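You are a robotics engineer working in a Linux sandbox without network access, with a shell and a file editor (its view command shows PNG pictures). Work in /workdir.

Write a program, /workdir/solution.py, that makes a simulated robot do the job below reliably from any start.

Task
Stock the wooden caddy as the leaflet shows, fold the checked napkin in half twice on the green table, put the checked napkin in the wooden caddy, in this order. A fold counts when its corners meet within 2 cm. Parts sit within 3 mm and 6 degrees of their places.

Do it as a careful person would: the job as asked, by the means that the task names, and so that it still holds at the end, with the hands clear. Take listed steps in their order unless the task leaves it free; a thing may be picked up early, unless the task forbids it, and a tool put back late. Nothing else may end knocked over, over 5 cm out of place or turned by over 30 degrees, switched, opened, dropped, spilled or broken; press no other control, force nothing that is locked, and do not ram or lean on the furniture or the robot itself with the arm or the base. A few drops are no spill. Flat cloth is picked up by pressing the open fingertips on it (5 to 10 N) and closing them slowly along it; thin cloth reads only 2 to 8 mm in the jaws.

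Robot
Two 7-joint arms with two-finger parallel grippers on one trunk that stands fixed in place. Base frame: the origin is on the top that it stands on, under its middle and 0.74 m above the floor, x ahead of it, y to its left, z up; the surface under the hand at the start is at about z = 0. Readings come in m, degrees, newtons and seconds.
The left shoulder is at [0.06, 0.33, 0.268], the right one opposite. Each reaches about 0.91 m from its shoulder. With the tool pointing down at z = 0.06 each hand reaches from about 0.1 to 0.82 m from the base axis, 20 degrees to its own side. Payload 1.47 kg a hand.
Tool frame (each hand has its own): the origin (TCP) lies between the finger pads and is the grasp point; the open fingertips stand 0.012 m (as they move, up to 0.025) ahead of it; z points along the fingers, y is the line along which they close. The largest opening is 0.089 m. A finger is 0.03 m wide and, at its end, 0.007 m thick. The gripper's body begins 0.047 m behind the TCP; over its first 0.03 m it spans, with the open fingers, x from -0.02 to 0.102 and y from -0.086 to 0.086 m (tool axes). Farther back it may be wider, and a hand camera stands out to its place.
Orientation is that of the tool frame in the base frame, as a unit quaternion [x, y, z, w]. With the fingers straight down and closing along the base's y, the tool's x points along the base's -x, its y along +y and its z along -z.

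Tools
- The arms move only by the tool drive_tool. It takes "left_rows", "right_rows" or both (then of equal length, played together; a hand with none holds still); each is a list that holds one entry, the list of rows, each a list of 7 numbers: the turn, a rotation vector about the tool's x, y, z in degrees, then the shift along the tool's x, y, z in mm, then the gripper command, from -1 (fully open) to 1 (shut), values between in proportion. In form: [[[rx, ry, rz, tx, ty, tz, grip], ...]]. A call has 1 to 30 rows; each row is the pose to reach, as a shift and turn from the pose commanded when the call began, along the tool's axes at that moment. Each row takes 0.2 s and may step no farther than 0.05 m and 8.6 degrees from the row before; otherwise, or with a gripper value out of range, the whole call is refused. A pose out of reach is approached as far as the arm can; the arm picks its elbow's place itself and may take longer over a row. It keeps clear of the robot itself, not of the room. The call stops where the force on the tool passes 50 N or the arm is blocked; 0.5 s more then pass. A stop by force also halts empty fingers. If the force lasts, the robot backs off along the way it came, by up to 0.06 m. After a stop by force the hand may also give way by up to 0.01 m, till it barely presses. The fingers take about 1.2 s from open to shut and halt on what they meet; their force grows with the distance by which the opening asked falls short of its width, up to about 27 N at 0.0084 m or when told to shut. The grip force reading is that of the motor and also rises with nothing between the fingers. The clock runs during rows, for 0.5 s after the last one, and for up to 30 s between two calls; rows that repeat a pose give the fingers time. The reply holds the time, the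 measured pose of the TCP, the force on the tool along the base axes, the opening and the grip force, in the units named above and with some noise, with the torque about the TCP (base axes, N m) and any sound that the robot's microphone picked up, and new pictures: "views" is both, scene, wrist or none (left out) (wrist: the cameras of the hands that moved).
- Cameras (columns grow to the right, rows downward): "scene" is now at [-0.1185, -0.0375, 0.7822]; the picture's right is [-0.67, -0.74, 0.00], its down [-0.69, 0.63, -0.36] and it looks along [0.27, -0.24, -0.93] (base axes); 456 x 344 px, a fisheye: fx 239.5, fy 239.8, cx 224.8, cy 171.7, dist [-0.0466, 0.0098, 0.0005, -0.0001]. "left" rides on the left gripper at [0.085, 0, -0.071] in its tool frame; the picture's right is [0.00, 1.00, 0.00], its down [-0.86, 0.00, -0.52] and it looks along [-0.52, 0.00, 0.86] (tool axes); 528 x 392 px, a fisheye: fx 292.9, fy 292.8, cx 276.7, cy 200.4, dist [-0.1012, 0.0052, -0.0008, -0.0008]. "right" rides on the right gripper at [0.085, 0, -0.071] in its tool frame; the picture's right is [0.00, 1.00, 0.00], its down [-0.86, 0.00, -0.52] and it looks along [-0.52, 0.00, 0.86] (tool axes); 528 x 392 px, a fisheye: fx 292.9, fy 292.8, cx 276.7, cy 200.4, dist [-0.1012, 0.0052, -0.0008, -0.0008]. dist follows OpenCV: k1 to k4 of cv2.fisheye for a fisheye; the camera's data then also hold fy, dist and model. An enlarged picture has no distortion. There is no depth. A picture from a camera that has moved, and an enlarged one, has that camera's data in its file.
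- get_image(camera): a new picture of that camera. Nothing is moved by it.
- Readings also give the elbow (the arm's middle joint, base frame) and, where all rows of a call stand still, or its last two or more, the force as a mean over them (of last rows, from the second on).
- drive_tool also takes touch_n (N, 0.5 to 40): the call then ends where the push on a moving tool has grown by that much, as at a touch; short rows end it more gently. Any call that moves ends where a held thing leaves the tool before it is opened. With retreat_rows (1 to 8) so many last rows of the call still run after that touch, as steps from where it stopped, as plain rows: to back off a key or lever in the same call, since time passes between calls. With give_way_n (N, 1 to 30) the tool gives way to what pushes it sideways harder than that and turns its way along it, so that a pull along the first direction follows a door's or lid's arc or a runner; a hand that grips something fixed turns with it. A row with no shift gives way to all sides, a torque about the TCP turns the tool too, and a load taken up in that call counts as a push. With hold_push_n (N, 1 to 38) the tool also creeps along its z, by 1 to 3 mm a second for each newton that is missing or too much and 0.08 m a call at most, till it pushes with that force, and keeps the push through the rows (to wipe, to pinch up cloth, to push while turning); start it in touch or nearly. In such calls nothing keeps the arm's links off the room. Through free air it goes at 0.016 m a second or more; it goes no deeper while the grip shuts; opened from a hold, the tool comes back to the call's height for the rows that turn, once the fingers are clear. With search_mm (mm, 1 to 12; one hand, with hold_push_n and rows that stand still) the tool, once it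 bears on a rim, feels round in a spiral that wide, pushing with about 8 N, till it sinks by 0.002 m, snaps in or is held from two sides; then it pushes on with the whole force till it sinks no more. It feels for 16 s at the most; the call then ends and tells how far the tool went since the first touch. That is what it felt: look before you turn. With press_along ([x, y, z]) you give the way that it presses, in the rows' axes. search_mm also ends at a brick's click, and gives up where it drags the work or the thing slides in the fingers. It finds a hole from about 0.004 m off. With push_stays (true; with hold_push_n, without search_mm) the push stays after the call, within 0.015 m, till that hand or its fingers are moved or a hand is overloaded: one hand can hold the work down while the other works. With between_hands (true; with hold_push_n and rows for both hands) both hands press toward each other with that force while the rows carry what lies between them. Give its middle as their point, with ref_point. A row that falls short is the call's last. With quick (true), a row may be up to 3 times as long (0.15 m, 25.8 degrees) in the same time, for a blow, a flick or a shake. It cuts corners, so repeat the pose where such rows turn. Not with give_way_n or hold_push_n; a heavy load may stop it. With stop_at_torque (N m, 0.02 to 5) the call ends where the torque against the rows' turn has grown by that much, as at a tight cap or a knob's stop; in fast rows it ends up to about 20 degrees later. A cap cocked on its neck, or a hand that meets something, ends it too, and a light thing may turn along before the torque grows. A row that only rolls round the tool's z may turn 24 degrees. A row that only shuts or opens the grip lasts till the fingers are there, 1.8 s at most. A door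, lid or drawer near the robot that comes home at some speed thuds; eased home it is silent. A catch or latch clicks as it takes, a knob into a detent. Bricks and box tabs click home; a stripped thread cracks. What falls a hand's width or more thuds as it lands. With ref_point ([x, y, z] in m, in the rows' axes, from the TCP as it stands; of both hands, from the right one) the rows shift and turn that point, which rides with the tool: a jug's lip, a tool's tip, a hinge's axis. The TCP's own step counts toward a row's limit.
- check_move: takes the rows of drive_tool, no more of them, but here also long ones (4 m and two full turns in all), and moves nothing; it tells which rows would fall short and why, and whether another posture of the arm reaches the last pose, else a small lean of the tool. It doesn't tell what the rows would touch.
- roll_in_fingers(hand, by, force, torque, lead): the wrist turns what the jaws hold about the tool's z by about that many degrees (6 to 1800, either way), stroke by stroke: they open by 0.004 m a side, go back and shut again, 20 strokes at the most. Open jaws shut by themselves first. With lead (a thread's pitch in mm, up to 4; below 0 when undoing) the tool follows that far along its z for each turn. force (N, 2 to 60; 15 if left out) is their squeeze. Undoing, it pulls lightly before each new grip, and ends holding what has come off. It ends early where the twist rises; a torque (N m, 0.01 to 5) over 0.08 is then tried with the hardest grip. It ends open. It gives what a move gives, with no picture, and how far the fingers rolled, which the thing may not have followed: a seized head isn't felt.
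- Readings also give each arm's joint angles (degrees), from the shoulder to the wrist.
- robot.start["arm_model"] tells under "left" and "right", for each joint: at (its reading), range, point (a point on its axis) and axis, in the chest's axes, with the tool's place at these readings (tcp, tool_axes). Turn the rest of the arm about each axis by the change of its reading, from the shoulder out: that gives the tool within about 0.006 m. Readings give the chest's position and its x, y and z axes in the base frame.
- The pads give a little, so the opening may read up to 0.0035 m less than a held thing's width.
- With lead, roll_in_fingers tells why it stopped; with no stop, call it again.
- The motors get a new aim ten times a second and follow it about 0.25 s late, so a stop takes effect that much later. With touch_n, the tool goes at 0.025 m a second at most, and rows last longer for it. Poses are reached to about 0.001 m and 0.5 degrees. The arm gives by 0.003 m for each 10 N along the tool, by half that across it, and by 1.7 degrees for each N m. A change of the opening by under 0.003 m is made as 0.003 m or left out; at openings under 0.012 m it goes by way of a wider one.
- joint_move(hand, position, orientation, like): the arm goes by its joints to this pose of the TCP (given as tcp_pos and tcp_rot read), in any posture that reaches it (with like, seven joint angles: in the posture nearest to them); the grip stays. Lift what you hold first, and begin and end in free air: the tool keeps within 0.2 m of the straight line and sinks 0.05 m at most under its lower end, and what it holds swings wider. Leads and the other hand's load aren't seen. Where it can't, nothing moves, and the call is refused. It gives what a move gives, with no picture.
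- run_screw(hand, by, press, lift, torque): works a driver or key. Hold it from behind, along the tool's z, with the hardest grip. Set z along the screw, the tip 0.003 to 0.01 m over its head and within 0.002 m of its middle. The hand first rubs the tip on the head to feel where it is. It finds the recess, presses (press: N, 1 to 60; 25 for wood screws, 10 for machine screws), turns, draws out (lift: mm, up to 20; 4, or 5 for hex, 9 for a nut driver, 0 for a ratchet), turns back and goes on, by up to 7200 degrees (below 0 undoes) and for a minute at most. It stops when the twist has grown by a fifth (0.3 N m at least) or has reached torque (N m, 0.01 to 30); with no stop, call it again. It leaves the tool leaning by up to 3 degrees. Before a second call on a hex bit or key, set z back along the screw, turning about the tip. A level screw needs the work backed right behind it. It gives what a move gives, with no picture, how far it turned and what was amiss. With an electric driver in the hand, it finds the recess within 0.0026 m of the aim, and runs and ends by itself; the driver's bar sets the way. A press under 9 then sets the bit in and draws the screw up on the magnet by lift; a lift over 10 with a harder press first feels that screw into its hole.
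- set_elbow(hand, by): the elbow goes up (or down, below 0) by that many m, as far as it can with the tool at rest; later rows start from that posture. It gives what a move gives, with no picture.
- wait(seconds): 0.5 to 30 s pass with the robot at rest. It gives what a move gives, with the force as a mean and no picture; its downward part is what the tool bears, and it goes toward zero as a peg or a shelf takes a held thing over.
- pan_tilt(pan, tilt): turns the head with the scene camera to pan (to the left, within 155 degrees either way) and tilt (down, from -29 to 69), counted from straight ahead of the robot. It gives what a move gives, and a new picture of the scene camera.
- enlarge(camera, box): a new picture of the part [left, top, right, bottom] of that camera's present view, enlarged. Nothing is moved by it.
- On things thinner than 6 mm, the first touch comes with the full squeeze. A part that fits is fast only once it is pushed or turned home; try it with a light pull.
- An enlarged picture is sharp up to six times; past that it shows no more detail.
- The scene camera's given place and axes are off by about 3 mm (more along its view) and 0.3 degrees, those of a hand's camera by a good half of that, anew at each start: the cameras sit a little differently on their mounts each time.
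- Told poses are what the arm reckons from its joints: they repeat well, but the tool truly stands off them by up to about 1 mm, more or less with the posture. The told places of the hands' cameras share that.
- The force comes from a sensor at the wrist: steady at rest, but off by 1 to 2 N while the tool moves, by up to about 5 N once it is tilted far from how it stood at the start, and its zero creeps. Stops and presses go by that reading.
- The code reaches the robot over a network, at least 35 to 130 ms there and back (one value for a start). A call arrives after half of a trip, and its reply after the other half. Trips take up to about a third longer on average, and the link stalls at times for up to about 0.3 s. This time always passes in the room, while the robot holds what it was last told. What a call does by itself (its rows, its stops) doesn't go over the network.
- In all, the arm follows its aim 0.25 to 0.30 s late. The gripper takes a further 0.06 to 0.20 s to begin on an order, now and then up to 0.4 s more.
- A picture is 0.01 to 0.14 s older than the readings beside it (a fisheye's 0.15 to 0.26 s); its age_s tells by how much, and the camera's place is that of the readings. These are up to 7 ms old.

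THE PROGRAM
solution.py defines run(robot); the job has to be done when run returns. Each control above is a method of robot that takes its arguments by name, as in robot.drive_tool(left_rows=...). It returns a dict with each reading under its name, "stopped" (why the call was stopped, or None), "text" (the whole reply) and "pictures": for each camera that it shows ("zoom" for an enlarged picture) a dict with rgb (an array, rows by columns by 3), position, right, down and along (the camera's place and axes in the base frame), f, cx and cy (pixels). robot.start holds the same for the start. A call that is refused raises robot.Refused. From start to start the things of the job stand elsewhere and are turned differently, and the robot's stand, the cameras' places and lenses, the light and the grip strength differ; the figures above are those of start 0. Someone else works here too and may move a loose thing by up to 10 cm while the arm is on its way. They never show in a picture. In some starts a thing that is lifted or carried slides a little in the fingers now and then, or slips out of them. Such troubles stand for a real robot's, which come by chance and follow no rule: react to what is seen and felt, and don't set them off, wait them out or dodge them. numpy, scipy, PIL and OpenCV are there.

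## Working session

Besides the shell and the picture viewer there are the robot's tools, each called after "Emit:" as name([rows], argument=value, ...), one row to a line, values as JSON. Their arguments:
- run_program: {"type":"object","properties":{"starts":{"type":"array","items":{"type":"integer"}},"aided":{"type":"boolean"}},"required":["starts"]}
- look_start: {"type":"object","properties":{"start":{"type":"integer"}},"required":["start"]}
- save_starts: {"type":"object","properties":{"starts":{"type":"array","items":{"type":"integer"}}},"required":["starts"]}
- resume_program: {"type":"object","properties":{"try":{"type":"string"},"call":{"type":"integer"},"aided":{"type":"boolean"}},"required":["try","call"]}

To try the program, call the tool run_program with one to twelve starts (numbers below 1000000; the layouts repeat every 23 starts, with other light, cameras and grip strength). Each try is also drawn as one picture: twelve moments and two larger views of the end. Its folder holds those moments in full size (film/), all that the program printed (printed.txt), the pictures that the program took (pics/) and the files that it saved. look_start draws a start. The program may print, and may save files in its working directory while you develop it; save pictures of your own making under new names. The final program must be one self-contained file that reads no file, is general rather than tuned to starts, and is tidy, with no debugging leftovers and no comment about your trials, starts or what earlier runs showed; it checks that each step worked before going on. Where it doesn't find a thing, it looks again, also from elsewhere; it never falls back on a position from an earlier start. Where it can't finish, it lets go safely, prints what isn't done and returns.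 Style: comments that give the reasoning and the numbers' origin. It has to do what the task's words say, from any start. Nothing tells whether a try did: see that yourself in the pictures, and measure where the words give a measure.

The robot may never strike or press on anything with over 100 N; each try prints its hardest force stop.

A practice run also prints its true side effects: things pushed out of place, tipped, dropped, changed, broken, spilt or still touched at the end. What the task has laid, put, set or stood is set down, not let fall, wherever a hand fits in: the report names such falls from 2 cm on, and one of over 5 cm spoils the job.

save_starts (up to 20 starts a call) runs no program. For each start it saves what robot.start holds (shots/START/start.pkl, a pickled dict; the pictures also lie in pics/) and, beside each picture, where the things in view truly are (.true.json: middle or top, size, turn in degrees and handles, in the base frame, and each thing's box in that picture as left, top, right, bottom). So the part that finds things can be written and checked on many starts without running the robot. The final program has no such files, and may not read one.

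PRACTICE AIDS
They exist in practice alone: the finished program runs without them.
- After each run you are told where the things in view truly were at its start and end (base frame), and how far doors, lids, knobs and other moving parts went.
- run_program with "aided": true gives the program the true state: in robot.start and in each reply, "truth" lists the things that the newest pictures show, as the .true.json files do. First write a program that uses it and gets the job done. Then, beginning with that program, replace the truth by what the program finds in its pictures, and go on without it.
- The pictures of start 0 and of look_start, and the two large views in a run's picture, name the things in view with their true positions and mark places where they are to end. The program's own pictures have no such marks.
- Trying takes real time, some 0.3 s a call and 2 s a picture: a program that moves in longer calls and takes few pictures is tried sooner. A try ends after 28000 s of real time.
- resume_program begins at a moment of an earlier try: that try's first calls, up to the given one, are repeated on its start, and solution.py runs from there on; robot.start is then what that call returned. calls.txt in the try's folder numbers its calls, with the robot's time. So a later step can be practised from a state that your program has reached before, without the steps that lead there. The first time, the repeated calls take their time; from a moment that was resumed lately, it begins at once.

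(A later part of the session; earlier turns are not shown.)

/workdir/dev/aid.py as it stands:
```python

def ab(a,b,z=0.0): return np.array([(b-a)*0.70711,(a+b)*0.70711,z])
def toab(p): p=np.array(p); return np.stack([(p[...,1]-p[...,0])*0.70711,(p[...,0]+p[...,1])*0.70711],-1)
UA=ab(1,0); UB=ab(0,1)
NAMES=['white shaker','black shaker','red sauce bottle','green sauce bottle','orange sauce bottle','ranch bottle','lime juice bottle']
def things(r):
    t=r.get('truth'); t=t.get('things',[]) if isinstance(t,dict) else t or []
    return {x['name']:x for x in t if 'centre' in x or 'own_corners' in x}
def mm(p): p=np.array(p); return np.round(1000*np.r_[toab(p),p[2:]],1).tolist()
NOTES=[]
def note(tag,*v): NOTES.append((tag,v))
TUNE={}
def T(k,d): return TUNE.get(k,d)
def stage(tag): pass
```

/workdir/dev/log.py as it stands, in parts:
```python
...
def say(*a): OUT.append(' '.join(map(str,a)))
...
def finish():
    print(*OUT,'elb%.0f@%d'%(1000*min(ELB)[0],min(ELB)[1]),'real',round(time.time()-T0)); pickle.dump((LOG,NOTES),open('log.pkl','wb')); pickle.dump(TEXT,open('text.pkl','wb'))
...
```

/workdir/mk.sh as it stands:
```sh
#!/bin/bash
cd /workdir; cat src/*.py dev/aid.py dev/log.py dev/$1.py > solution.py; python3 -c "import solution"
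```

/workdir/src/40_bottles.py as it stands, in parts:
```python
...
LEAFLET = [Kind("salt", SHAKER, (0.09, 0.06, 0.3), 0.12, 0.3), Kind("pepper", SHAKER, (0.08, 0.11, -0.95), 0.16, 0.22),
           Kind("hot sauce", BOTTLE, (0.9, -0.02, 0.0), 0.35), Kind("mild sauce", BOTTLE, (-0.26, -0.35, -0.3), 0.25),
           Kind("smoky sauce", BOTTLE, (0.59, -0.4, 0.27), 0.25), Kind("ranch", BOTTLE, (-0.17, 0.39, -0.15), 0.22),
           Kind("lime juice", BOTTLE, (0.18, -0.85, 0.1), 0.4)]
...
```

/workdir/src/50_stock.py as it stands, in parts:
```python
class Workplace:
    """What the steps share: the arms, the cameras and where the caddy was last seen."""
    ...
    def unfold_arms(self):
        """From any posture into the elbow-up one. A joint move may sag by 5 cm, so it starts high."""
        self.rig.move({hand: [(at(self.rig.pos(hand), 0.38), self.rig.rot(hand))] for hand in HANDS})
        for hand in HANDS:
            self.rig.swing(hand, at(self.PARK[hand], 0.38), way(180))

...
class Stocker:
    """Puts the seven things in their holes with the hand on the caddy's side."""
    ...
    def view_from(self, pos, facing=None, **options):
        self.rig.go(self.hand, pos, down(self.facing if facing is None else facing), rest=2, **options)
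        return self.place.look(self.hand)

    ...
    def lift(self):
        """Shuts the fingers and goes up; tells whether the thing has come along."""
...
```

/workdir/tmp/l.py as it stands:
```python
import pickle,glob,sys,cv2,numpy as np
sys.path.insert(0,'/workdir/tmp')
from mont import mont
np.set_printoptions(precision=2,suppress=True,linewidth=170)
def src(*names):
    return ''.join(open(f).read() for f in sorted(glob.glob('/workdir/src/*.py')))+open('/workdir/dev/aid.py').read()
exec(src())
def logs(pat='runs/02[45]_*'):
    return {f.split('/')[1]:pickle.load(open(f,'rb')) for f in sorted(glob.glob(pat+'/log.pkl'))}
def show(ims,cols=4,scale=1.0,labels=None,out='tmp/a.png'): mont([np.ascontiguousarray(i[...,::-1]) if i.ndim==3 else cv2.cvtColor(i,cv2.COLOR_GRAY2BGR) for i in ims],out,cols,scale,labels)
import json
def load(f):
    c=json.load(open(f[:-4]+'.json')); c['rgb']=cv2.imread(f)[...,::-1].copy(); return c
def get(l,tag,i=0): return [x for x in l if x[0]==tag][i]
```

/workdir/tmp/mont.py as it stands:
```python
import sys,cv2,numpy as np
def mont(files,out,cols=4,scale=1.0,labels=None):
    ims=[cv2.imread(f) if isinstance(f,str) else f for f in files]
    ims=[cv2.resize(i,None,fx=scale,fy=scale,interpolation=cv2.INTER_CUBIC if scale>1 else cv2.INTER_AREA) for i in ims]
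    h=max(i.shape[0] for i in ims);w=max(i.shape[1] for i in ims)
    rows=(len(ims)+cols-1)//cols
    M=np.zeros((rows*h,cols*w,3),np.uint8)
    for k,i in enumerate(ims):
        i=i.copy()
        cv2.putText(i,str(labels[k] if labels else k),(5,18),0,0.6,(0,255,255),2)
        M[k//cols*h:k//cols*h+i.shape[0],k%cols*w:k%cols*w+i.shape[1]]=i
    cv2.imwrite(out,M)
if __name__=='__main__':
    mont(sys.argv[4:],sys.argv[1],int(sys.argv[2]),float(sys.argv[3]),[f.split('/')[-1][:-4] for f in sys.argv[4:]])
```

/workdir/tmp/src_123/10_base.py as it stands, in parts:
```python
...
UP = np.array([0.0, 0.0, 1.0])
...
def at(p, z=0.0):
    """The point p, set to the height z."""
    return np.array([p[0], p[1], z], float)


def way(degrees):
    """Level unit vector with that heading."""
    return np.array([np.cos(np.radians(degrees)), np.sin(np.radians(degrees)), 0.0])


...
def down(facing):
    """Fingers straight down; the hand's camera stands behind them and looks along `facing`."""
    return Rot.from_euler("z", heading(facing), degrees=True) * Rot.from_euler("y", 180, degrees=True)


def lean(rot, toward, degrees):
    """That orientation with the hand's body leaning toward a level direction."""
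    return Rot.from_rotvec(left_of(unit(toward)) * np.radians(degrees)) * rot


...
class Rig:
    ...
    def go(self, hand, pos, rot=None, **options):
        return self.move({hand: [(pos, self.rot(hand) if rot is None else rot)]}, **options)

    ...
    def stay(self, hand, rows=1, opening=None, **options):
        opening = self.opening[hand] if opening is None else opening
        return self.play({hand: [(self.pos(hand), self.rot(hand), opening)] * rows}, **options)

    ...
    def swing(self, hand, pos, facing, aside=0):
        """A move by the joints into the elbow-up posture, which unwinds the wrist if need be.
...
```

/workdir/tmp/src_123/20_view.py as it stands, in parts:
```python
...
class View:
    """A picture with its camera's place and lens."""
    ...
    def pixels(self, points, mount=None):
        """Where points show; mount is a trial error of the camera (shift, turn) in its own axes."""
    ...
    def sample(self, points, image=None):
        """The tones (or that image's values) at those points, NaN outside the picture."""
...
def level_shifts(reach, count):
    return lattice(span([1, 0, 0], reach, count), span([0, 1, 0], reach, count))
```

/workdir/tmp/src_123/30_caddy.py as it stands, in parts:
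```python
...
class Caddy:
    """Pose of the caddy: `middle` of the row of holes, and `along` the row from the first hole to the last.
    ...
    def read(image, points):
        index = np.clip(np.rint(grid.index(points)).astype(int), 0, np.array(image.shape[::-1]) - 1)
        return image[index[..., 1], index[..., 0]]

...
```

```bash
cd /workdir; cat > tmp/a3.py <<'EOF'
exec(open('tmp/l.py').read())
ims=[];lab=[]
for r in (190,191,192,193,194):
    L,N=pickle.load(open(f'runs/136_start{r}/log.pkl','rb')); n=0
    for i,(c,p,t,h) in enumerate(L):
        ly=[x for k,x in t.items() if k in NAMES and x['tilt']>30 and (r!=192 or 'lime' in k)]
        if c=='right' and ly and n<4:
            if n==0: print(r,ly[0])
            v=View(p); u=v.pixels(ly[0]['centre']).astype(int); im=cv2.copyMakeBorder(p['rgb'],100,100,100,100,0)[u[1]:u[1]+200,u[0]:u[0]+200]
            if im.shape[:2]==(200,200): ims.append(cv2.resize(np.clip(im*1.3,0,255).astype(np.uint8),(320,320))); lab.append(f'{r} {i}'); n+=1
show(ims,5,1,lab)
EOF
python3 tmp/a3.py; python3 - <<'EOF'
import pickle,glob
n=0;hit=[]
for f in sorted(glob.glob('/workdir/runs/*/text.pkl')):
    T=pickle.load(open(f,'rb'))
    lifts=sum(1 for t in T if t[0]=='drive_tool' and abs(t[4]['right'][0][2]-204.5)<2 and 0.028<t[4]['right'][2]<0.031) if len(T[0])==5 else 0
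    if lifts>=7: n+=1
    for i,t in enumerate(T):
        if 'held thing left' in t[3] and len(t)==5 and t[4]['right'][0][0]<-450 and lifts>=3: hit.append((f.split('/')[3],i+1,t[4]['right'][0]))
print(n); print(*hit,sep='\n')
EOF
```

```text
190 {'name': 'orange sauce bottle', 'centre': [0.571, -0.468, 0.023], 'size': [0.03, 0.03, 0.093], 'yaw': 152.0, 'tilt': 90, 'foot_top_z': [0.003, 0.043]}
191 {'name': 'orange sauce bottle', 'centre': [0.581, -0.473, 0.023], 'size': [0.03, 0.03, 0.093], 'yaw': 152.0, 'tilt': 90, 'foot_top_z': [0.004, 0.042]}
192 {'name': 'lime juice bottle', 'centre': [0.665, -0.527, 0.015], 'size': [0.03, 0.03, 0.093], 'yaw': 45.0, 'tilt': 90, 'foot_top_z': [-0.002, 0.032]}
193 {'name': 'white shaker', 'centre': [0.683, -0.268, 0.035], 'size': [0.03, 0.03, 0.079], 'yaw': 105.0, 'tilt': 69, 'foot_top_z': [0.005, 0.065]}
194 {'name': 'orange sauce bottle', 'centre': [0.679, -0.421, 0.023], 'size': [0.03, 0.03, 0.093], 'yaw': 78.0, 'tilt': 90, 'foot_top_z': [0.002, 0.044]}
44
('134_start178', 41, [-773.6, 179.2, 195.4])
('134_start178', 124, [-716.8, 218.9, 204.0])
('136_start190', 23, [-718.8, 298.9, 196.7])
('136_start192', 41, [-773.3, 178.3, 203.8])
('136_start192', 123, [-716.9, 217.9, 204.4])
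```

View /workdir/tmp/a.png

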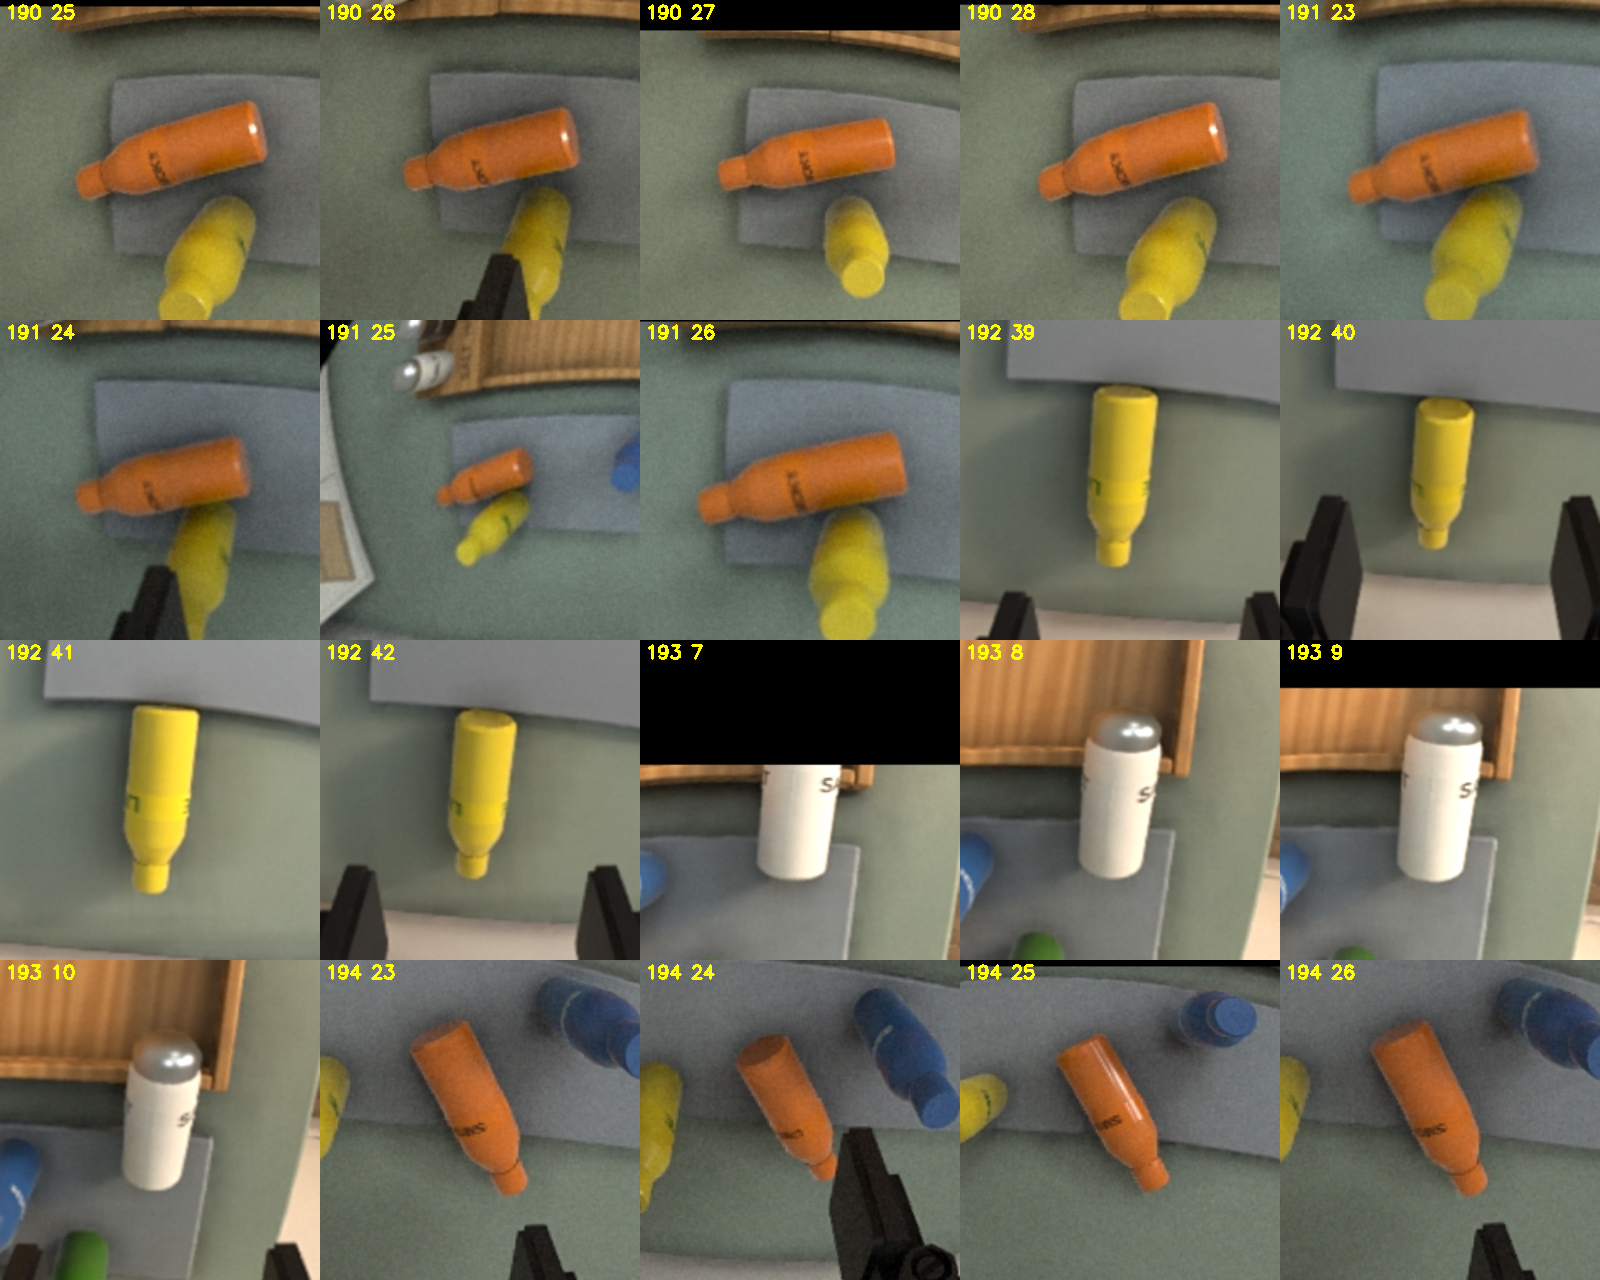

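```bash
cd /workdir && python3 - <<'EOF'
import pickle,glob,re
for f in sorted(glob.glob('/workdir/runs/*/text.pkl')):
    T=pickle.load(open(f,'rb'))
    if len(T[0])!=5: continue
    Z=[(round(t[4]['right'][0][2]),round(t[4]['right'][2]*1000)) for t in T if t[0]=='drive_tool' and t[1].get('touch_n')==5 and abs(t[4]['right'][0][1]-38)<15 and t[4]['right'][0][0]<-380]
    if len(Z)>=3:
        out=[i+1 for i,t in enumerate(T) if 'held thing left' in t[3] and t[4]['right'][0][0]<-690]
        print(f.split('/')[3],' '.join(str(z)+('' if w>=29 else f'w{w}') for z,w in Z),out or '')
EOF
grep -l "held thing left" runs/*/printed.txt | tr '\n' ' '
```

```text
082_start100 64 65 63 64 63 64 91 
082_start91 64 62 64 64 64 89 63 
082_start92 64 63 83 63 84 84 82 
082_start93 64 64 64 65 84 84 64 
082_start94 65 65 64 65 64 84 63 
082_start95 64 86 64 85 85 64 83 
082_start96 63 63 64 64 64 64 64 
082_start97 64 63 64 64 64 63 63 
082_start98 63 64 63 64 64 84 64 
082_start99 64 64 64 64 64 64 63 
099_start104 63 64 84 65 64 62 64 
099_start105 64 64 63 63 65 64 64 
099_start106 64 63 64 64 64 63 63 
099_start107 63 63 64 64 82 64 63 
099_start108 64 86 64 84 63 55 84 
099_start109 64 63 63 64 64 63 64 
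099_start110 63 63 84 64 64 63 82 
099_start111 64 64 64 87 65 63 84 
099_start112 64 63 64 63 63 64 64 
099_start113 63 63 83 64 64 63 64 
099_start114 65 63 64 64 83 64 64 
099_start115 65 64 92 64 64 85 63 
134_start176 64 64 65 64 63 84 64 
134_start177 63 63 84 64 84 63 84 
134_start178 64 64 64 83 64 [41, 124]
134_start179 64 64 64 63 64 64 83 
134_start180 63 86 83 64 83 66 83 
134_start181 64 65 83 65 85 63 64 
134_start182 65 86 84 82 83 64 63 
134_start183 64 78 64 64 63 64 64 
134_start184 65 63 64 63 64 64 64 
134_start185 64 87 64 85 83 64 84 
134_start186 86 64 64 64 63 64 65 
134_start187 65 63 63 84 65 64 63 
136_start188 64 86 64 64 64 79 64 
136_start189 64 64 64 64 64 63 64 
136_start190 64 86 64 83 [23]
136_start191 64 63 84 63 
136_start192 64 64 65 64 64 86 [41, 123]
136_start194 64 85 64 64 
136_start195 65 86 84 64 63 63 63 
136_start196 65 64 63 64 64 65 64 
136_start197 67 62 64 64 64 65 83 
runs/008_start1/printed.txt runs/009_start4/printed.txt runs/010_start3/printed.txt runs/011_start0/printed.txt runs/015_start1/printed.txt runs/016_start0/printed.txt runs/022_start3/printed.txt runs/023_start27/printed.txt runs/040_start44/printed.txt runs/041_start44/printed.txt runs/047_start44/printed.txt runs/056_start49/printed.txt runs/057_start53/printed.txt runs/134_start178/printed.txt runs/136_start190/printed.txt runs/136_start192/printed.txt 
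```

```bash
cd /workdir && python3 - <<'EOF'
import pickle,glob,re
for f in sorted(glob.glob('/workdir/runs/13[46]*/text.pkl')+glob.glob('/workdir/runs/099*/text.pkl')):
    T=pickle.load(open(f,'rb')); o=[]
    for i,t in enumerate(T[:-1]):
        p,j,w=t[4]['right']
        if t[0]=='drive_tool' and t[2]==[1] and abs(p[2]-64)<3 and p[0]<-690 and w<0.034:
            g=lambda t:re.search(r'right_grasp_force: ([\d.]+)',t[3]).group(1)
            n=T[i+1]; o.append(f"{w*1000:.1f}/{float(g(t)):.0f}>{n[4]['right'][2]*1000:.1f}"+('!!' if 'left the tool' in n[3] else ''))
    print(f.split('/')[3][-8:],*o)
T=pickle.load(open('runs/136_start192/text.pkl','rb'))
print(T[39][3][:1500]); print(T[40][3][:1200])
EOF
```

```text
start104 30.0/28>30.0 30.0/28>30.0 30.0/28>30.0 30.0/29>30.0 30.0/27>30.0 30.0/28>30.0 30.0/28>30.0
start105 30.1/28>30.1 30.1/29>30.1 30.1/28>30.1 30.1/28>30.1 30.1/28>30.1 30.1/28>30.1 30.1/28>30.1
start106 29.9/28>29.9 29.9/28>29.9 29.9/27>29.9 29.9/27>29.9 29.9/28>29.9 29.9/27>29.9 29.9/28>29.9
start107 30.0/27>30.0 30.0/28>30.0 30.0/28>30.0 30.0/29>30.0 30.0/28>30.0 30.0/28>30.0 30.0/28>30.0
start108 30.0/24>30.0 30.0/24>30.0 30.0/24>30.0 30.0/24>30.0 30.0/24>30.0 30.0/24>30.0
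start109 30.0/28>30.0 30.0/28>30.0 30.0/28>30.0 30.0/28>30.0 30.0/28>30.0 30.0/28>30.0 30.0/27>30.0
start110 30.0/28>30.0 30.0/28>30.0 30.0/28>30.0 30.0/28>30.0 30.0/28>30.0 30.0/28>30.0 30.0/28>30.0
start111 30.0/28>30.0 30.0/28>30.0 30.0/28>30.0 30.0/28>29.6 30.0/27>30.0 30.0/28>30.0 30.0/28>30.0
start112 29.9/22>29.9 29.9/22>29.9 29.9/22>29.9 29.9/22>29.9 29.9/22>29.9 29.9/22>29.9 29.9/22>29.9
start113 30.0/28>30.0 30.0/28>30.0 30.0/27>30.0 30.0/28>30.0 30.0/28>30.0 30.0/28>30.0 30.0/28>30.0
start114 30.0/23>30.0 30.0/22>30.0 30.0/23>30.0 30.0/23>30.0 30.0/23>30.0 30.0/23>30.0 30.0/23>29.5
start115 30.0/28>30.0 30.0/28>30.0 30.0/28>30.0 30.0/28>30.0 30.0/28>30.0 30.0/27>30.0 30.0/28>30.0
start176 29.6/28>29.6 29.6/28>29.6 29.6/28>29.6 29.6/28>29.6 29.6/28>29.6 29.6/28>29.6 29.6/28>29.6
start177 29.6/24>29.6 29.6/25>29.6 30.1/25>30.1 29.6/25>29.6 30.1/25>30.1 30.1/25>30.1 30.1/25>30.1
start178 30.0/20>30.0 29.5/20>0.0!! 29.5/20>29.5 30.0/20>30.0 29.5/19>29.5 29.5/20>29.5 30.0/20>0.0!!
start179 29.4/20>29.4 30.1/21>30.1 29.4/21>29.4 29.4/21>29.4 29.4/20>29.4 29.4/21>29.4 29.4/20>29.4
start180 29.5/28>29.5 29.5/28>29.5 29.5/28>29.5 29.5/28>29.5 29.5/28>29.5 29.5/28>29.5 29.5/28>29.5
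start181 29.6/28>29.6 29.6/28>29.6 30.0/28>30.0 29.6/28>29.6 29.6/28>29.6 29.6/28>29.6 29.6/28>29.6
start182 30.0/21>29.5 29.5/20>29.5 29.5/21>29.5 29.5/21>29.5 30.0/21>30.0 30.0/20>30.0 29.5/21>29.5
start183 30.0/28>30.0 29.6/28>29.6 29.6/28>29.6 29.6/28>29.6 29.6/28>29.6 29.6/28>29.6
start184 29.6/27>29.6 29.9/29>29.9 29.9/28>29.9 29.6/28>29.6 29.6/28>29.6 29.6/28>29.6 29.6/28>29.6
start185 30.0/28>30.0 29.5/28>29.5 29.5/28>29.5 29.5/28>29.5 29.5/28>29.5 29.5/28>29.5 29.5/27>29.5
start186 29.7/28>29.7 29.7/28>29.7 30.0/28>30.0 29.7/28>29.7 29.7/28>29.7 30.0/28>30.0 30.0/28>30.0
start187 30.0/28>30.0 29.5/27>29.5 29.5/28>29.5 29.5/28>29.5 30.0/28>30.0 29.5/27>29.5 29.5/28>29.5
start188 29.7/27>29.7 29.7/28>29.7 29.7/28>29.7 29.7/28>29.7 29.7/28>29.7 29.7/28>29.7 29.7/28>29.7
start189 29.9/27>29.9 29.5/27>29.5 29.5/27>29.5 29.5/26>29.5 29.9/27>29.9 29.5/27>29.5 29.5/27>29.5 29.9/27>29.9
start190 30.1/28>0.0!! 29.6/28>29.6 29.6/28>29.6 29.6/28>29.6 29.6/28>29.6 30.1/28>30.1
start191 29.6/28>29.6 29.6/28>29.6 29.6/28>29.6 29.6/28>29.6 29.6/27>29.6
start192 29.6/27>29.6 29.6/27>0.0!! 29.3/26>29.3 29.6/27>29.6 29.6/27>29.6 29.6/27>29.6 29.6/27>0.0!! 29.6/27>29.6 0.0/22>48.1 0.0/19>47.6 0.0/20>48.1 0.0/19>48.1 0.0/22>47.6
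start193 29.6/20>29.6
start194 29.9/28>29.9 29.9/28>29.9 29.6/28>29.6 29.6/28>29.6 29.9/28>29.9
start195 29.5/28>29.5 29.5/28>29.5 29.5/28>29.5 30.1/28>30.1 30.1/28>29.5 29.1/28>29.1 29.5/28>29.5 29.5/27>29.5
start196 30.0/28>30.0 29.7/28>29.7 30.0/28>30.0 29.7/28>29.7 29.7/28>29.7 29.7/28>29.7 29.7/28>29.7 29.7/28>29.7
start197 29.5/27>29.5 29.5/27>29.5 29.5/27>29.5 29.5/27>29.5 29.5/27>29.5 29.5/27>29.5 30.1/27>30.1 29.5/27>29.5
clock: 63.1
left_tcp_pos: [0.3598, 0.3003, 0.3797]
left_tcp_rot: [1.0, 0.0, 0.001, 0.0]
left_force: [0.5, 0.2, 0.2]
left_mean force: [0.46, 0.23, 0.14]
left_wrist_torque: [-0.04, 0.08, 0.0]
left_gripper_width: 0.0887
left_grasp_force: 0.0
left_joint angles: [5.2, -33.1, 0.3, 121.9, 0.2, 91.1, 5.4]
left_elbow: [-0.0548, 0.34, 0.5421]
right_tcp_pos: [0.6736, -0.4207, 0.0642]
right_tcp_rot: [0.34, 0.94, 0.002, 0.001]
right_force: [0.3, 0.5, 0.0]
right_mean force: [0.1, 0.33, -0.21]
right_wrist_torque: [0.03, -0.03, 0.01]
right_gripper_width: 0.0296
right_grasp_force: 26.9
right_joint angles: [0.8, 40.0, -11.8, 88.6, 10.0, 52.3, -154.7]
right_elbow: [0.288, -0.3381, 0.4599]
right joints allow a turn about the tool's z of: [350.0, -50.0]
chest position: [0.0, -0.0, 0.268]
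chest axes: [[1.0, 0.0, 0.0], [0.0, 1.0, 0.0], [0.0, 0.0, 1.0]]
head pan, tilt: [-0.1, 68.7]
clock: 64.6
left_tcp_pos: [0.3598, 0.3003, 0.3797]
left_tcp_rot: [1.0, 0.0, 0.001, 0.0]
left_force: [0.5, 0.1, 0.3]
left_wrist_torque: [-0.02, 0.08, 0.0]
left_gripper_width: 0.0887
left_grasp_force: 0.0
left_joint angles: [5.2, -33.1, 0.4, 121.9, 0.2, 91.1, 5.4]
left_elbow: [-0.0548, 0.34, 0.5421]
right_tcp_pos: [0.6729, -0.4207, 0.2038]
right_tcp_rot: [0.34, 0.94, 0.003, 0.0]
right_force: [-0.3, -0.3, -0.8]
right_wrist_torque: [0.05, -0.04, 0.01]
right_gripper_width: 0.0
right_grasp_force: 13.7
right_joint angles: [1.8, 31.4, -14.2, 78.9, 8.1, 70.6, -153.3]
right_elbow: [0.256, -0.3369, 0.4921]
right joints allow a turn about the tool's z of: [350.0, -30.0]
chest position: [0.0, -0.0, 0.268]
chest axes: [[1.0, 0.0, 0.0], [0.0, 1.0, 0.0], [0.0, 0.0, 1.0]]
head pan, tilt: [-0.1, 68.7]
stopped in row 4 (right hand): the held thing left the tool; the commanded pose is now the measured one
```

```bash
cd /workdir && cat > dev/e33.py <<'EOF'

def run(robot):
    try:
        w=Workplace(robot); rig=w.rig
        rng=np.random.default_rng(int(robot.start['pictures']['scene']['rgb'].astype(float).sum()))
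        w.unfold_arms(); w.caddy=Caddy(ab(-0.5196,0.038),UA); s=Stocker(w); rig.swing('right',ab(-0.6,0.2,0.25),s.facing)
        START=[ab(*x,0.008) for x in [(-.717,.297),(-.773,.180),(-.717,.064),(-.773,.258),(-.717,.141),(-.717,.219),(-.773,.103)]]
        TO=[(-.45,.13),(-.46,.26),(-.59,.13),(-.59,.26),(-.745,.08),(-.745,.18),(-.745,.28)]
        order=rng.permutation(7); 
        for n,k in enumerate(order):
            rig.go('right',at(START[k],0.16),down(s.facing),opening=0.055); rig.go('right',START[k]+0.056*UP); s.lift()
            to=ab(*TO[n]) if n<4 else START[k]
            rig.go('right',at(to,0.205)); rig.go('right',at(to,0.085),lean(down(s.facing),way(rng.uniform(0,360)),32)); rig.stay('right',opening=0.06); rig.go('right',at(to,0.205)); rig.go('right',at(to,0.205),down(s.facing))
        for sp in ((-.72,.16),(-.62,.16),(-.47,.24)): s.view_from(ab(*sp,0.28))
        for k in range(7):
            c=np.array(TR[NAMES[k]]['centre']); s.view_from(at(c,0.205)+0.05*s.facing)
        say(*[f"{TR[n]['tilt']}" for n in NAMES])
    except Trouble as e: say('TROUBLE',e)
    except Exception: say(traceback.format_exc()[-600:])
    finish()
EOF
./mk.sh e33
```

```text
(no output)
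```

Emit:
run_program(starts=[188,190,191,192,193,178], aided=true)

```text
start 188: the program ran to its end; ended at 140 s after 87 calls; force stops 0; side effects: none; picture: runs/137_start188/film.png
truly, at the start (base frame, m): white shaker middle [0.717, -0.297, 0.048], turned 135.0 degrees; black shaker middle [0.674, -0.419, 0.048], turned 135.0 degrees; red sauce bottle middle [0.552, -0.462, 0.055], turned 135.0 degrees; green sauce bottle middle [0.729, -0.364, 0.055], turned 135.0 degrees; orange sauce bottle middle [0.607, -0.407, 0.055], turned 135.0 degrees; ranch bottle middle [0.662, -0.352, 0.055], turned 135.0 degrees; lime juice bottle middle [0.619, -0.474, 0.055], turned 135.0 degrees; checked napkin middle [0.194, 0.027, 0.014], its own corners [[0.247, 0.031, 0.001], [0.231, -0.055, 0.004], [0.12, -0.092, 0.001], [0.168, 0.155, 0.001]], 35% lying open; green table top [0.214, -0.26, 0.0], turned 135.0 degrees; wooden caddy top [0.508, -0.227, 0.006], turned 135.0 degrees; wooden caddy middle [0.486, -0.249, 0.015], turned 135.0 degrees; bottle board middle [0.654, -0.399, 0.004], turned 135.0 degrees; table caddy leaflet middle [0.186, -0.633, 0.133], turned 132.0 degrees
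truly, at the end (base frame, m): white shaker middle [0.38, -0.228, 0.021], turned 47.0 degrees; black shaker middle [0.686, -0.408, 0.048], turned 150.0 degrees; red sauce bottle middle [0.522, -0.12, 0.053], turned 116.0 degrees; green sauce bottle middle [0.707, -0.346, 0.023], turned 51.0 degrees; orange sauce bottle middle [0.532, -0.476, 0.023], turned -158.0 degrees; ranch bottle middle [0.628, -0.26, 0.027], turned 108.0 degrees; lime juice bottle middle [0.54, -0.335, 0.026], turned 57.0 degrees; checked napkin middle [0.194, 0.027, 0.014], its own corners [[0.247, 0.031, 0.001], [0.231, -0.055, 0.004], [0.12, -0.092, 0.001], [0.168, 0.155, 0.001]], 35% lying open; green table top [0.214, -0.26, 0.0], turned 135.0 degrees; wooden caddy top [0.508, -0.227, 0.006], turned 135.0 degrees; bottle board middle [0.654, -0.399, 0.004], turned 135.0 degrees; wooden caddy middle [0.486, -0.249, 0.015], turned 135.0 degrees; soup bowl middle [0.368, 0.679, 0.194], turned -135.0 degrees
short@64 short@66 90 0 0 90 89 82 83 elb-229@3 real 143

start 190: the program ran to its end; ended at 137 s after 87 calls; force stops 0; side effects: none; picture: runs/137_start190/film.png
truly, at the start (base frame, m): white shaker middle [0.717, -0.297, 0.048], turned 135.0 degrees; black shaker middle [0.674, -0.419, 0.048], turned 135.0 degrees; red sauce bottle middle [0.552, -0.462, 0.055], turned 135.0 degrees; green sauce bottle middle [0.729, -0.364, 0.055], turned 135.0 degrees; orange sauce bottle middle [0.607, -0.407, 0.055], turned 135.0 degrees; ranch bottle middle [0.662, -0.352, 0.055], turned 135.0 degrees; lime juice bottle middle [0.619, -0.474, 0.055], turned 135.0 degrees; checked napkin middle [0.194, 0.027, 0.014], its own corners [[0.247, 0.031, 0.001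], [0.231, -0.055, 0.004], [0.12, -0.092, 0.001], [0.168, 0.155, 0.001]], 35% lying open; green table top [0.214, -0.26, 0.0], turned 135.0 degrees; wooden caddy top [0.508, -0.227, 0.006], turned 135.0 degrees; table caddy leaflet middle [0.313, -0.635, 0.133], turned 128.0 degrees; wooden caddy middle [0.486, -0.249, 0.015], turned 135.0 degrees; bottle board middle [0.654, -0.399, 0.004], turned 135.0 degrees
truly, at the end (base frame, m): white shaker middle [0.592, -0.208, 0.021], turned -124.0 degrees; black shaker middle [0.645, -0.421, 0.023], turned 49.0 degrees; red sauce bottle middle [0.533, -0.449, 0.032], turned 87.0 degrees; green sauce bottle middle [0.432, -0.206, 0.053], turned 130.0 degrees; orange sauce bottle middle [0.479, -0.113, 0.026], turned 48.0 degrees; ranch bottle middle [0.71, -0.277, 0.027], turned -171.0 degrees; lime juice bottle middle [0.523, -0.303, 0.053], turned 117.0 degrees; checked napkin middle [0.194, 0.027, 0.014], its own corners [[0.247, 0.031, 0.001], [0.231, -0.055, 0.004], [0.12, -0.092, 0.001], [0.168, 0.155, 0.001]], 35% lying open; green table top [0.214, -0.26, 0.0], turned 135.0 degrees; wooden caddy top [0.508, -0.227, 0.006], turned 135.0 degrees; wooden caddy middle [0.486, -0.249, 0.015], turned 135.0 degrees; bottle board middle [0.654, -0.399, 0.004], turned 135.0 degrees; table caddy leaflet middle [0.313, -0.635, 0.133], turned 128.0 degrees; soup bowl middle [0.368, 0.679, 0.194], turned -135.0 degrees
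LEANT@12 STOP stopped in row 3 (right hand): the arm was blocked (forearm on somethi 90 90 78 0 83 84 0 elb-367@30 real 143

start 191: the program ran to its end; ended at 141 s after 87 calls; force stops 0; side effects: none; picture: runs/137_start191/film.png
truly, at the start (base frame, m): white shaker middle [0.717, -0.297, 0.048], turned 135.0 degrees; black shaker middle [0.674, -0.419, 0.048], turned 135.0 degrees; red sauce bottle middle [0.552, -0.462, 0.055], turned 135.0 degrees; green sauce bottle middle [0.729, -0.364, 0.055], turned 135.0 degrees; orange sauce bottle middle [0.607, -0.407, 0.055], turned 135.0 degrees; ranch bottle middle [0.662, -0.352, 0.055], turned 135.0 degrees; lime juice bottle middle [0.619, -0.474, 0.055], turned 135.0 degrees; checked napkin middle [0.194, 0.027, 0.014], its own corners [[0.247, 0.031, 0.001], [0.231, -0.055, 0.004], [0.12, -0.092, 0.001], [0.168, 0.155, 0.001]], 35% lying open; green table top [0.214, -0.26, 0.0], turned 135.0 degrees; wooden caddy top [0.508, -0.227, 0.006], turned 135.0 degrees; table caddy leaflet middle [0.298, -0.668, 0.133], turned 149.0 degrees; wooden caddy middle [0.486, -0.249, 0.015], turned 135.0 degrees; bottle board middle [0.654, -0.399, 0.004], turned 135.0 degrees
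truly, at the end (base frame, m): white shaker middle [0.509, -0.355, 0.021], turned -144.0 degrees; black shaker middle [0.484, -0.126, 0.021], turned 20.0 degrees; red sauce bottle middle [0.38, -0.218, 0.026], turned 50.0 degrees; green sauce bottle middle [0.709, -0.324, 0.023], turned -121.0 degrees; orange sauce bottle middle [0.476, -0.649, 0.015], turned 59.0 degrees; ranch bottle middle [0.643, -0.337, 0.029], turned 78.0 degrees; lime juice bottle middle [0.556, -0.23, 0.021], turned 47.0 degrees; checked napkin middle [0.194, 0.027, 0.014], its own corners [[0.247, 0.031, 0.001], [0.231, -0.055, 0.004], [0.12, -0.092, 0.001], [0.168, 0.155, 0.001]], 35% lying open; green table top [0.214, -0.26, 0.0], turned 135.0 degrees; wooden caddy top [0.508, -0.227, 0.006], turned 135.0 degrees; wooden caddy middle [0.486, -0.249, 0.015], turned 135.0 degrees; bottle board middle [0.654, -0.399, 0.004], turned 135.0 degrees; soup bowl middle [0.368, 0.679, 0.194], turned -135.0 degrees
90 90 83 90 90 82 90 elb-229@3 real 141

start 192: the program ran to its end; ended at 138 s after 87 calls; force stops 0; side effects: none; picture: runs/137_start192/film.png
truly, at the start (base frame, m): white shaker middle [0.717, -0.297, 0.048], turned 135.0 degrees; black shaker middle [0.674, -0.419, 0.048], turned 135.0 degrees; red sauce bottle middle [0.552, -0.462, 0.055], turned 135.0 degrees; green sauce bottle middle [0.729, -0.364, 0.055], turned 135.0 degrees; orange sauce bottle middle [0.607, -0.407, 0.055], turned 135.0 degrees; ranch bottle middle [0.662, -0.352, 0.055], turned 135.0 degrees; lime juice bottle middle [0.619, -0.474, 0.055], turned 135.0 degrees; checked napkin middle [0.194, 0.027, 0.014], its own corners [[0.247, 0.031, 0.001], [0.231, -0.055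, 0.004], [0.12, -0.092, 0.001], [0.168, 0.155, 0.001]], 35% lying open; green table top [0.214, -0.26, 0.0], turned 135.0 degrees; wooden caddy top [0.508, -0.227, 0.006], turned 135.0 degrees; table caddy leaflet middle [0.309, -0.598, 0.133], turned 115.0 degrees; wooden caddy middle [0.486, -0.249, 0.015], turned 135.0 degrees
truly, at the end (base frame, m): white shaker middle [0.698, -0.283, 0.03], turned 95.0 degrees; black shaker middle [0.494, -0.118, 0.021], turned 53.0 degrees; red sauce bottle middle [0.636, -0.242, 0.024], turned 99.0 degrees; green sauce bottle middle [0.711, -0.329, 0.023], turned -124.0 degrees; orange sauce bottle middle [0.55, -0.326, 0.026], turned 50.0 degrees; ranch bottle middle [0.667, -0.399, 0.023], turned -135.0 degrees; lime juice bottle middle [0.434, -0.261, 0.021], turned -120.0 degrees; checked napkin middle [0.194, 0.027, 0.014], its own corners [[0.247, 0.031, 0.001], [0.231, -0.055, 0.004], [0.12, -0.092, 0.001], [0.168, 0.155, 0.001]], 35% lying open; green table top [0.214, -0.26, 0.0], turned 135.0 degrees; wooden caddy top [0.508, -0.227, 0.006], turned 135.0 degrees; wooden caddy middle [0.486, -0.249, 0.015], turned 135.0 degrees; bottle board middle [0.654, -0.399, 0.004], turned 135.0 degrees; table caddy leaflet middle [0.309, -0.598, 0.133], turned 115.0 degrees; soup bowl middle [0.368, 0.679, 0.194], turned -135.0 degrees
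short@46 short@48 78 90 86 90 83 90 90 elb-230@3 real 141

start 193: the program ran to its end; ended at 138 s after 87 calls; force stops 0; side effects: none; picture: runs/137_start193/film.png
truly, at the start (base frame, m): white shaker middle [0.717, -0.297, 0.048], turned 135.0 degrees; black shaker middle [0.674, -0.419, 0.048], turned 135.0 degrees; red sauce bottle middle [0.552, -0.462, 0.055], turned 135.0 degrees; green sauce bottle middle [0.729, -0.364, 0.055], turned 135.0 degrees; orange sauce bottle middle [0.607, -0.407, 0.055], turned 135.0 degrees; ranch bottle middle [0.662, -0.352, 0.055], turned 135.0 degrees; lime juice bottle middle [0.619, -0.474, 0.055], turned 135.0 degrees; checked napkin middle [0.194, 0.027, 0.014], its own corners [[0.247, 0.031, 0.001], [0.231, -0.055, 0.004], [0.12, -0.092, 0.001], [0.168, 0.155, 0.001]], 35% lying open; green table top [0.214, -0.26, 0.0], turned 135.0 degrees; wooden caddy top [0.508, -0.227, 0.006], turned 135.0 degrees; table caddy leaflet middle [0.329, -0.606, 0.133], turned 120.0 degrees; wooden caddy middle [0.486, -0.249, 0.015], turned 135.0 degrees; bottle board middle [0.654, -0.399, 0.004], turned 135.0 degrees
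truly, at the end (base frame, m): white shaker middle [0.487, -0.338, 0.046], turned 143.0 degrees; black shaker middle [0.665, -0.4, 0.023], turned -134.0 degrees; red sauce bottle middle [0.492, -0.111, 0.026], turned 89.0 degrees; green sauce bottle middle [0.579, -0.25, 0.053], turned 132.0 degrees; orange sauce bottle middle [0.58, -0.435, 0.023], turned -136.0 degrees; ranch bottle middle [0.645, -0.335, 0.028], turned 80.0 degrees; lime juice bottle middle [0.379, -0.207, 0.027], turned 75.0 degrees; checked napkin middle [0.194, 0.027, 0.014], its own corners [[0.247, 0.031, 0.001], [0.231, -0.055, 0.004], [0.12, -0.092, 0.001], [0.168, 0.155, 0.001]], 35% lying open; green table top [0.214, -0.26, 0.0], turned 135.0 degrees; wooden caddy top [0.508, -0.227, 0.006], turned 135.0 degrees; wooden caddy middle [0.486, -0.249, 0.015], turned 135.0 degrees; bottle board middle [0.654, -0.399, 0.004], turned 135.0 degrees; table caddy leaflet middle [0.329, -0.606, 0.133], turned 120.0 degrees; soup bowl middle [0.368, 0.679, 0.194], turned -135.0 degrees
0 90 83 0 89 83 82 elb-244@86 real 139

start 178: the program ran to its end; ended at 138 s after 87 calls; force stops 0; side effects: none; picture: runs/137_start178/film.png
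truly, at the start (base frame, m): white shaker middle [0.717, -0.297, 0.048], turned 135.0 degrees; black shaker middle [0.674, -0.419, 0.048], turned 135.0 degrees; red sauce bottle middle [0.552, -0.462, 0.055], turned 135.0 degrees; green sauce bottle middle [0.729, -0.364, 0.055], turned 135.0 degrees; orange sauce bottle middle [0.607, -0.407, 0.055], turned 135.0 degrees; ranch bottle middle [0.662, -0.352, 0.055], turned 135.0 degrees; lime juice bottle middle [0.619, -0.474, 0.055], turned 135.0 degrees; checked napkin middle [0.194, 0.027, 0.014], its own corners [[0.247, 0.031, 0.001], [0.231, -0.055, 0.004], [0.12, -0.092, 0.001], [0.168, 0.155, 0.001]], 35% lying open; green table top [0.214, -0.26, 0.0], turned 135.0 degrees; wooden caddy top [0.508, -0.227, 0.006], turned 135.0 degrees; table caddy leaflet middle [0.272, -0.558, 0.133], turned 147.0 degrees; wooden caddy middle [0.486, -0.249, 0.015], turned 135.0 degrees; bottle board middle [0.654, -0.399, 0.004], turned 135.0 degrees
truly, at the end (base frame, m): white shaker middle [0.492, -0.34, 0.046], turned 142.0 degrees; black shaker middle [0.593, -0.256, 0.046], turned 107.0 degrees; red sauce bottle middle [0.517, -0.179, 0.021], turned -126.0 degrees; green sauce bottle middle [0.719, -0.357, 0.055], turned 132.0 degrees; orange sauce bottle middle [0.579, -0.398, 0.03], turned 71.0 degrees; ranch bottle middle [0.385, -0.204, 0.026], turned 72.0 degrees; lime juice bottle middle [0.642, -0.457, 0.055], turned 139.0 degrees; checked napkin middle [0.194, 0.027, 0.014], its own corners [[0.247, 0.031, 0.001], [0.231, -0.055, 0.004], [0.12, -0.092, 0.001], [0.168, 0.155, 0.001]], 35% lying open; green table top [0.214, -0.26, 0.0], turned 135.0 degrees; wooden caddy top [0.508, -0.227, 0.006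], turned 135.0 degrees; bottle board middle [0.654, -0.399, 0.004], turned 135.0 degrees; wooden caddy middle [0.486, -0.249, 0.015], turned 135.0 degrees; soup bowl middle [0.368, 0.679, 0.194], turned -135.0 degrees; table caddy leaflet middle [0.272, -0.558, 0.133], turned 147.0 degrees
short@55 short@57 0 0 90 0 81 82 0 elb-255@66 real 143
```

```bash
cd /workdir && cat > tmp/a4.py <<'EOF'
exec(open('tmp/l.py').read())
ims=[];lab=[]
D=[]
for k in range(7):
  for r in (178,188,190,191,192,193):
    L,N=pickle.load(open(f'runs/137_start{r}/log.pkl','rb')); c,p,t,h=L[-7+k]
    x=t.get(NAMES[k]); v=View(p)
    if x is None: ims.append(np.zeros((180,180,3),np.uint8)); lab.append('none'); continue
    u=v.pixels(x['centre']).astype(int); im=cv2.copyMakeBorder(p['rgb'],75,75,75,75,0)[u[1]:u[1]+150,u[0]:u[0]+150]
    ims.append(cv2.resize(np.clip(im*1.2,0,255).astype(np.uint8),(200,200))); lab.append(f"{r} t{x['tilt']}")
    C=np.array(x['centre'])
    if x['tilt']>30:
        tt=v.sample(C+0.012*UP+level_shifts(0.006,5)); print(k,r,np.median(tt,0),LEAFLET[k].tone)
show(ims,6,1,lab)
EOF
python3 tmp/a4.py
```

```text
0 188 [0.1  0.06 0.53] [0.09 0.06 0.3 ]
0 190 [0.1  0.04 0.59] [0.09 0.06 0.3 ]
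0 191 [0.1  0.06 0.53] [0.09 0.06 0.3 ]
0 192 [0.1  0.05 0.77] [0.09 0.06 0.3 ]
1 190 [ 0.11  0.07 -0.68] [ 0.08  0.11 -0.95]
1 191 [ 0.11  0.1  -0.71] [ 0.08  0.11 -0.95]
1 192 [ 0.09  0.11 -0.66] [ 0.08  0.11 -0.95]
1 193 [ 0.08  0.1  -0.6 ] [ 0.08  0.11 -0.95]
2 178 [ 1.14 -0.14  0.34] [ 0.9  -0.02  0.  ]
2 190 [ 1.13 -0.14  0.23] [ 0.9  -0.02  0.  ]
2 191 [ 1.05 -0.11  0.29] [ 0.9  -0.02  0.  ]
2 192 [ 0.97 -0.02  0.61] [ 0.9  -0.02  0.  ]
2 193 [ 1.24 -0.2   0.41] [ 0.9  -0.02  0.  ]
3 188 [-0.36 -0.84 -0.05] [-0.26 -0.35 -0.3 ]
3 191 [-0.35 -0.79 -0.02] [-0.26 -0.35 -0.3 ]
3 192 [-0.39 -0.88  0.17] [-0.26 -0.35 -0.3 ]
4 178 [ 0.68 -0.82  0.56] [ 0.59 -0.4   0.27]
4 188 [ 0.69 -0.84  0.43] [ 0.59 -0.4   0.27]
4 190 [ 0.68 -0.88  0.43] [ 0.59 -0.4   0.27]
4 191 [ 0.7  -0.9   0.34] [ 0.59 -0.4   0.27]
4 192 [ 0.7  -0.81  0.79] [ 0.59 -0.4   0.27]
4 193 [ 0.69 -0.84  0.69] [ 0.59 -0.4   0.27]
5 178 [-0.34  0.51  0.17] [-0.17  0.39 -0.15]
5 188 [-0.25  0.44  0.25] [-0.17  0.39 -0.15]
5 190 [-0.35  0.52  0.01] [-0.17  0.39 -0.15]
5 191 [-0.36  0.52  0.15] [-0.17  0.39 -0.15]
5 192 [-0.33  0.48  0.25] [-0.17  0.39 -0.15]
5 193 [-0.39  0.53  0.13] [-0.17  0.39 -0.15]
6 188 [ 0.18 -1.07  0.52] [ 0.18 -0.85  0.1 ]
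6 191 [ 0.16 -1.04  0.33] [ 0.18 -0.85  0.1 ]
6 192 [ 0.19 -1.26  0.65] [ 0.18 -0.85  0.1 ]
6 193 [ 0.19 -1.36  0.7 ] [ 0.18 -0.85  0.1 ]
```

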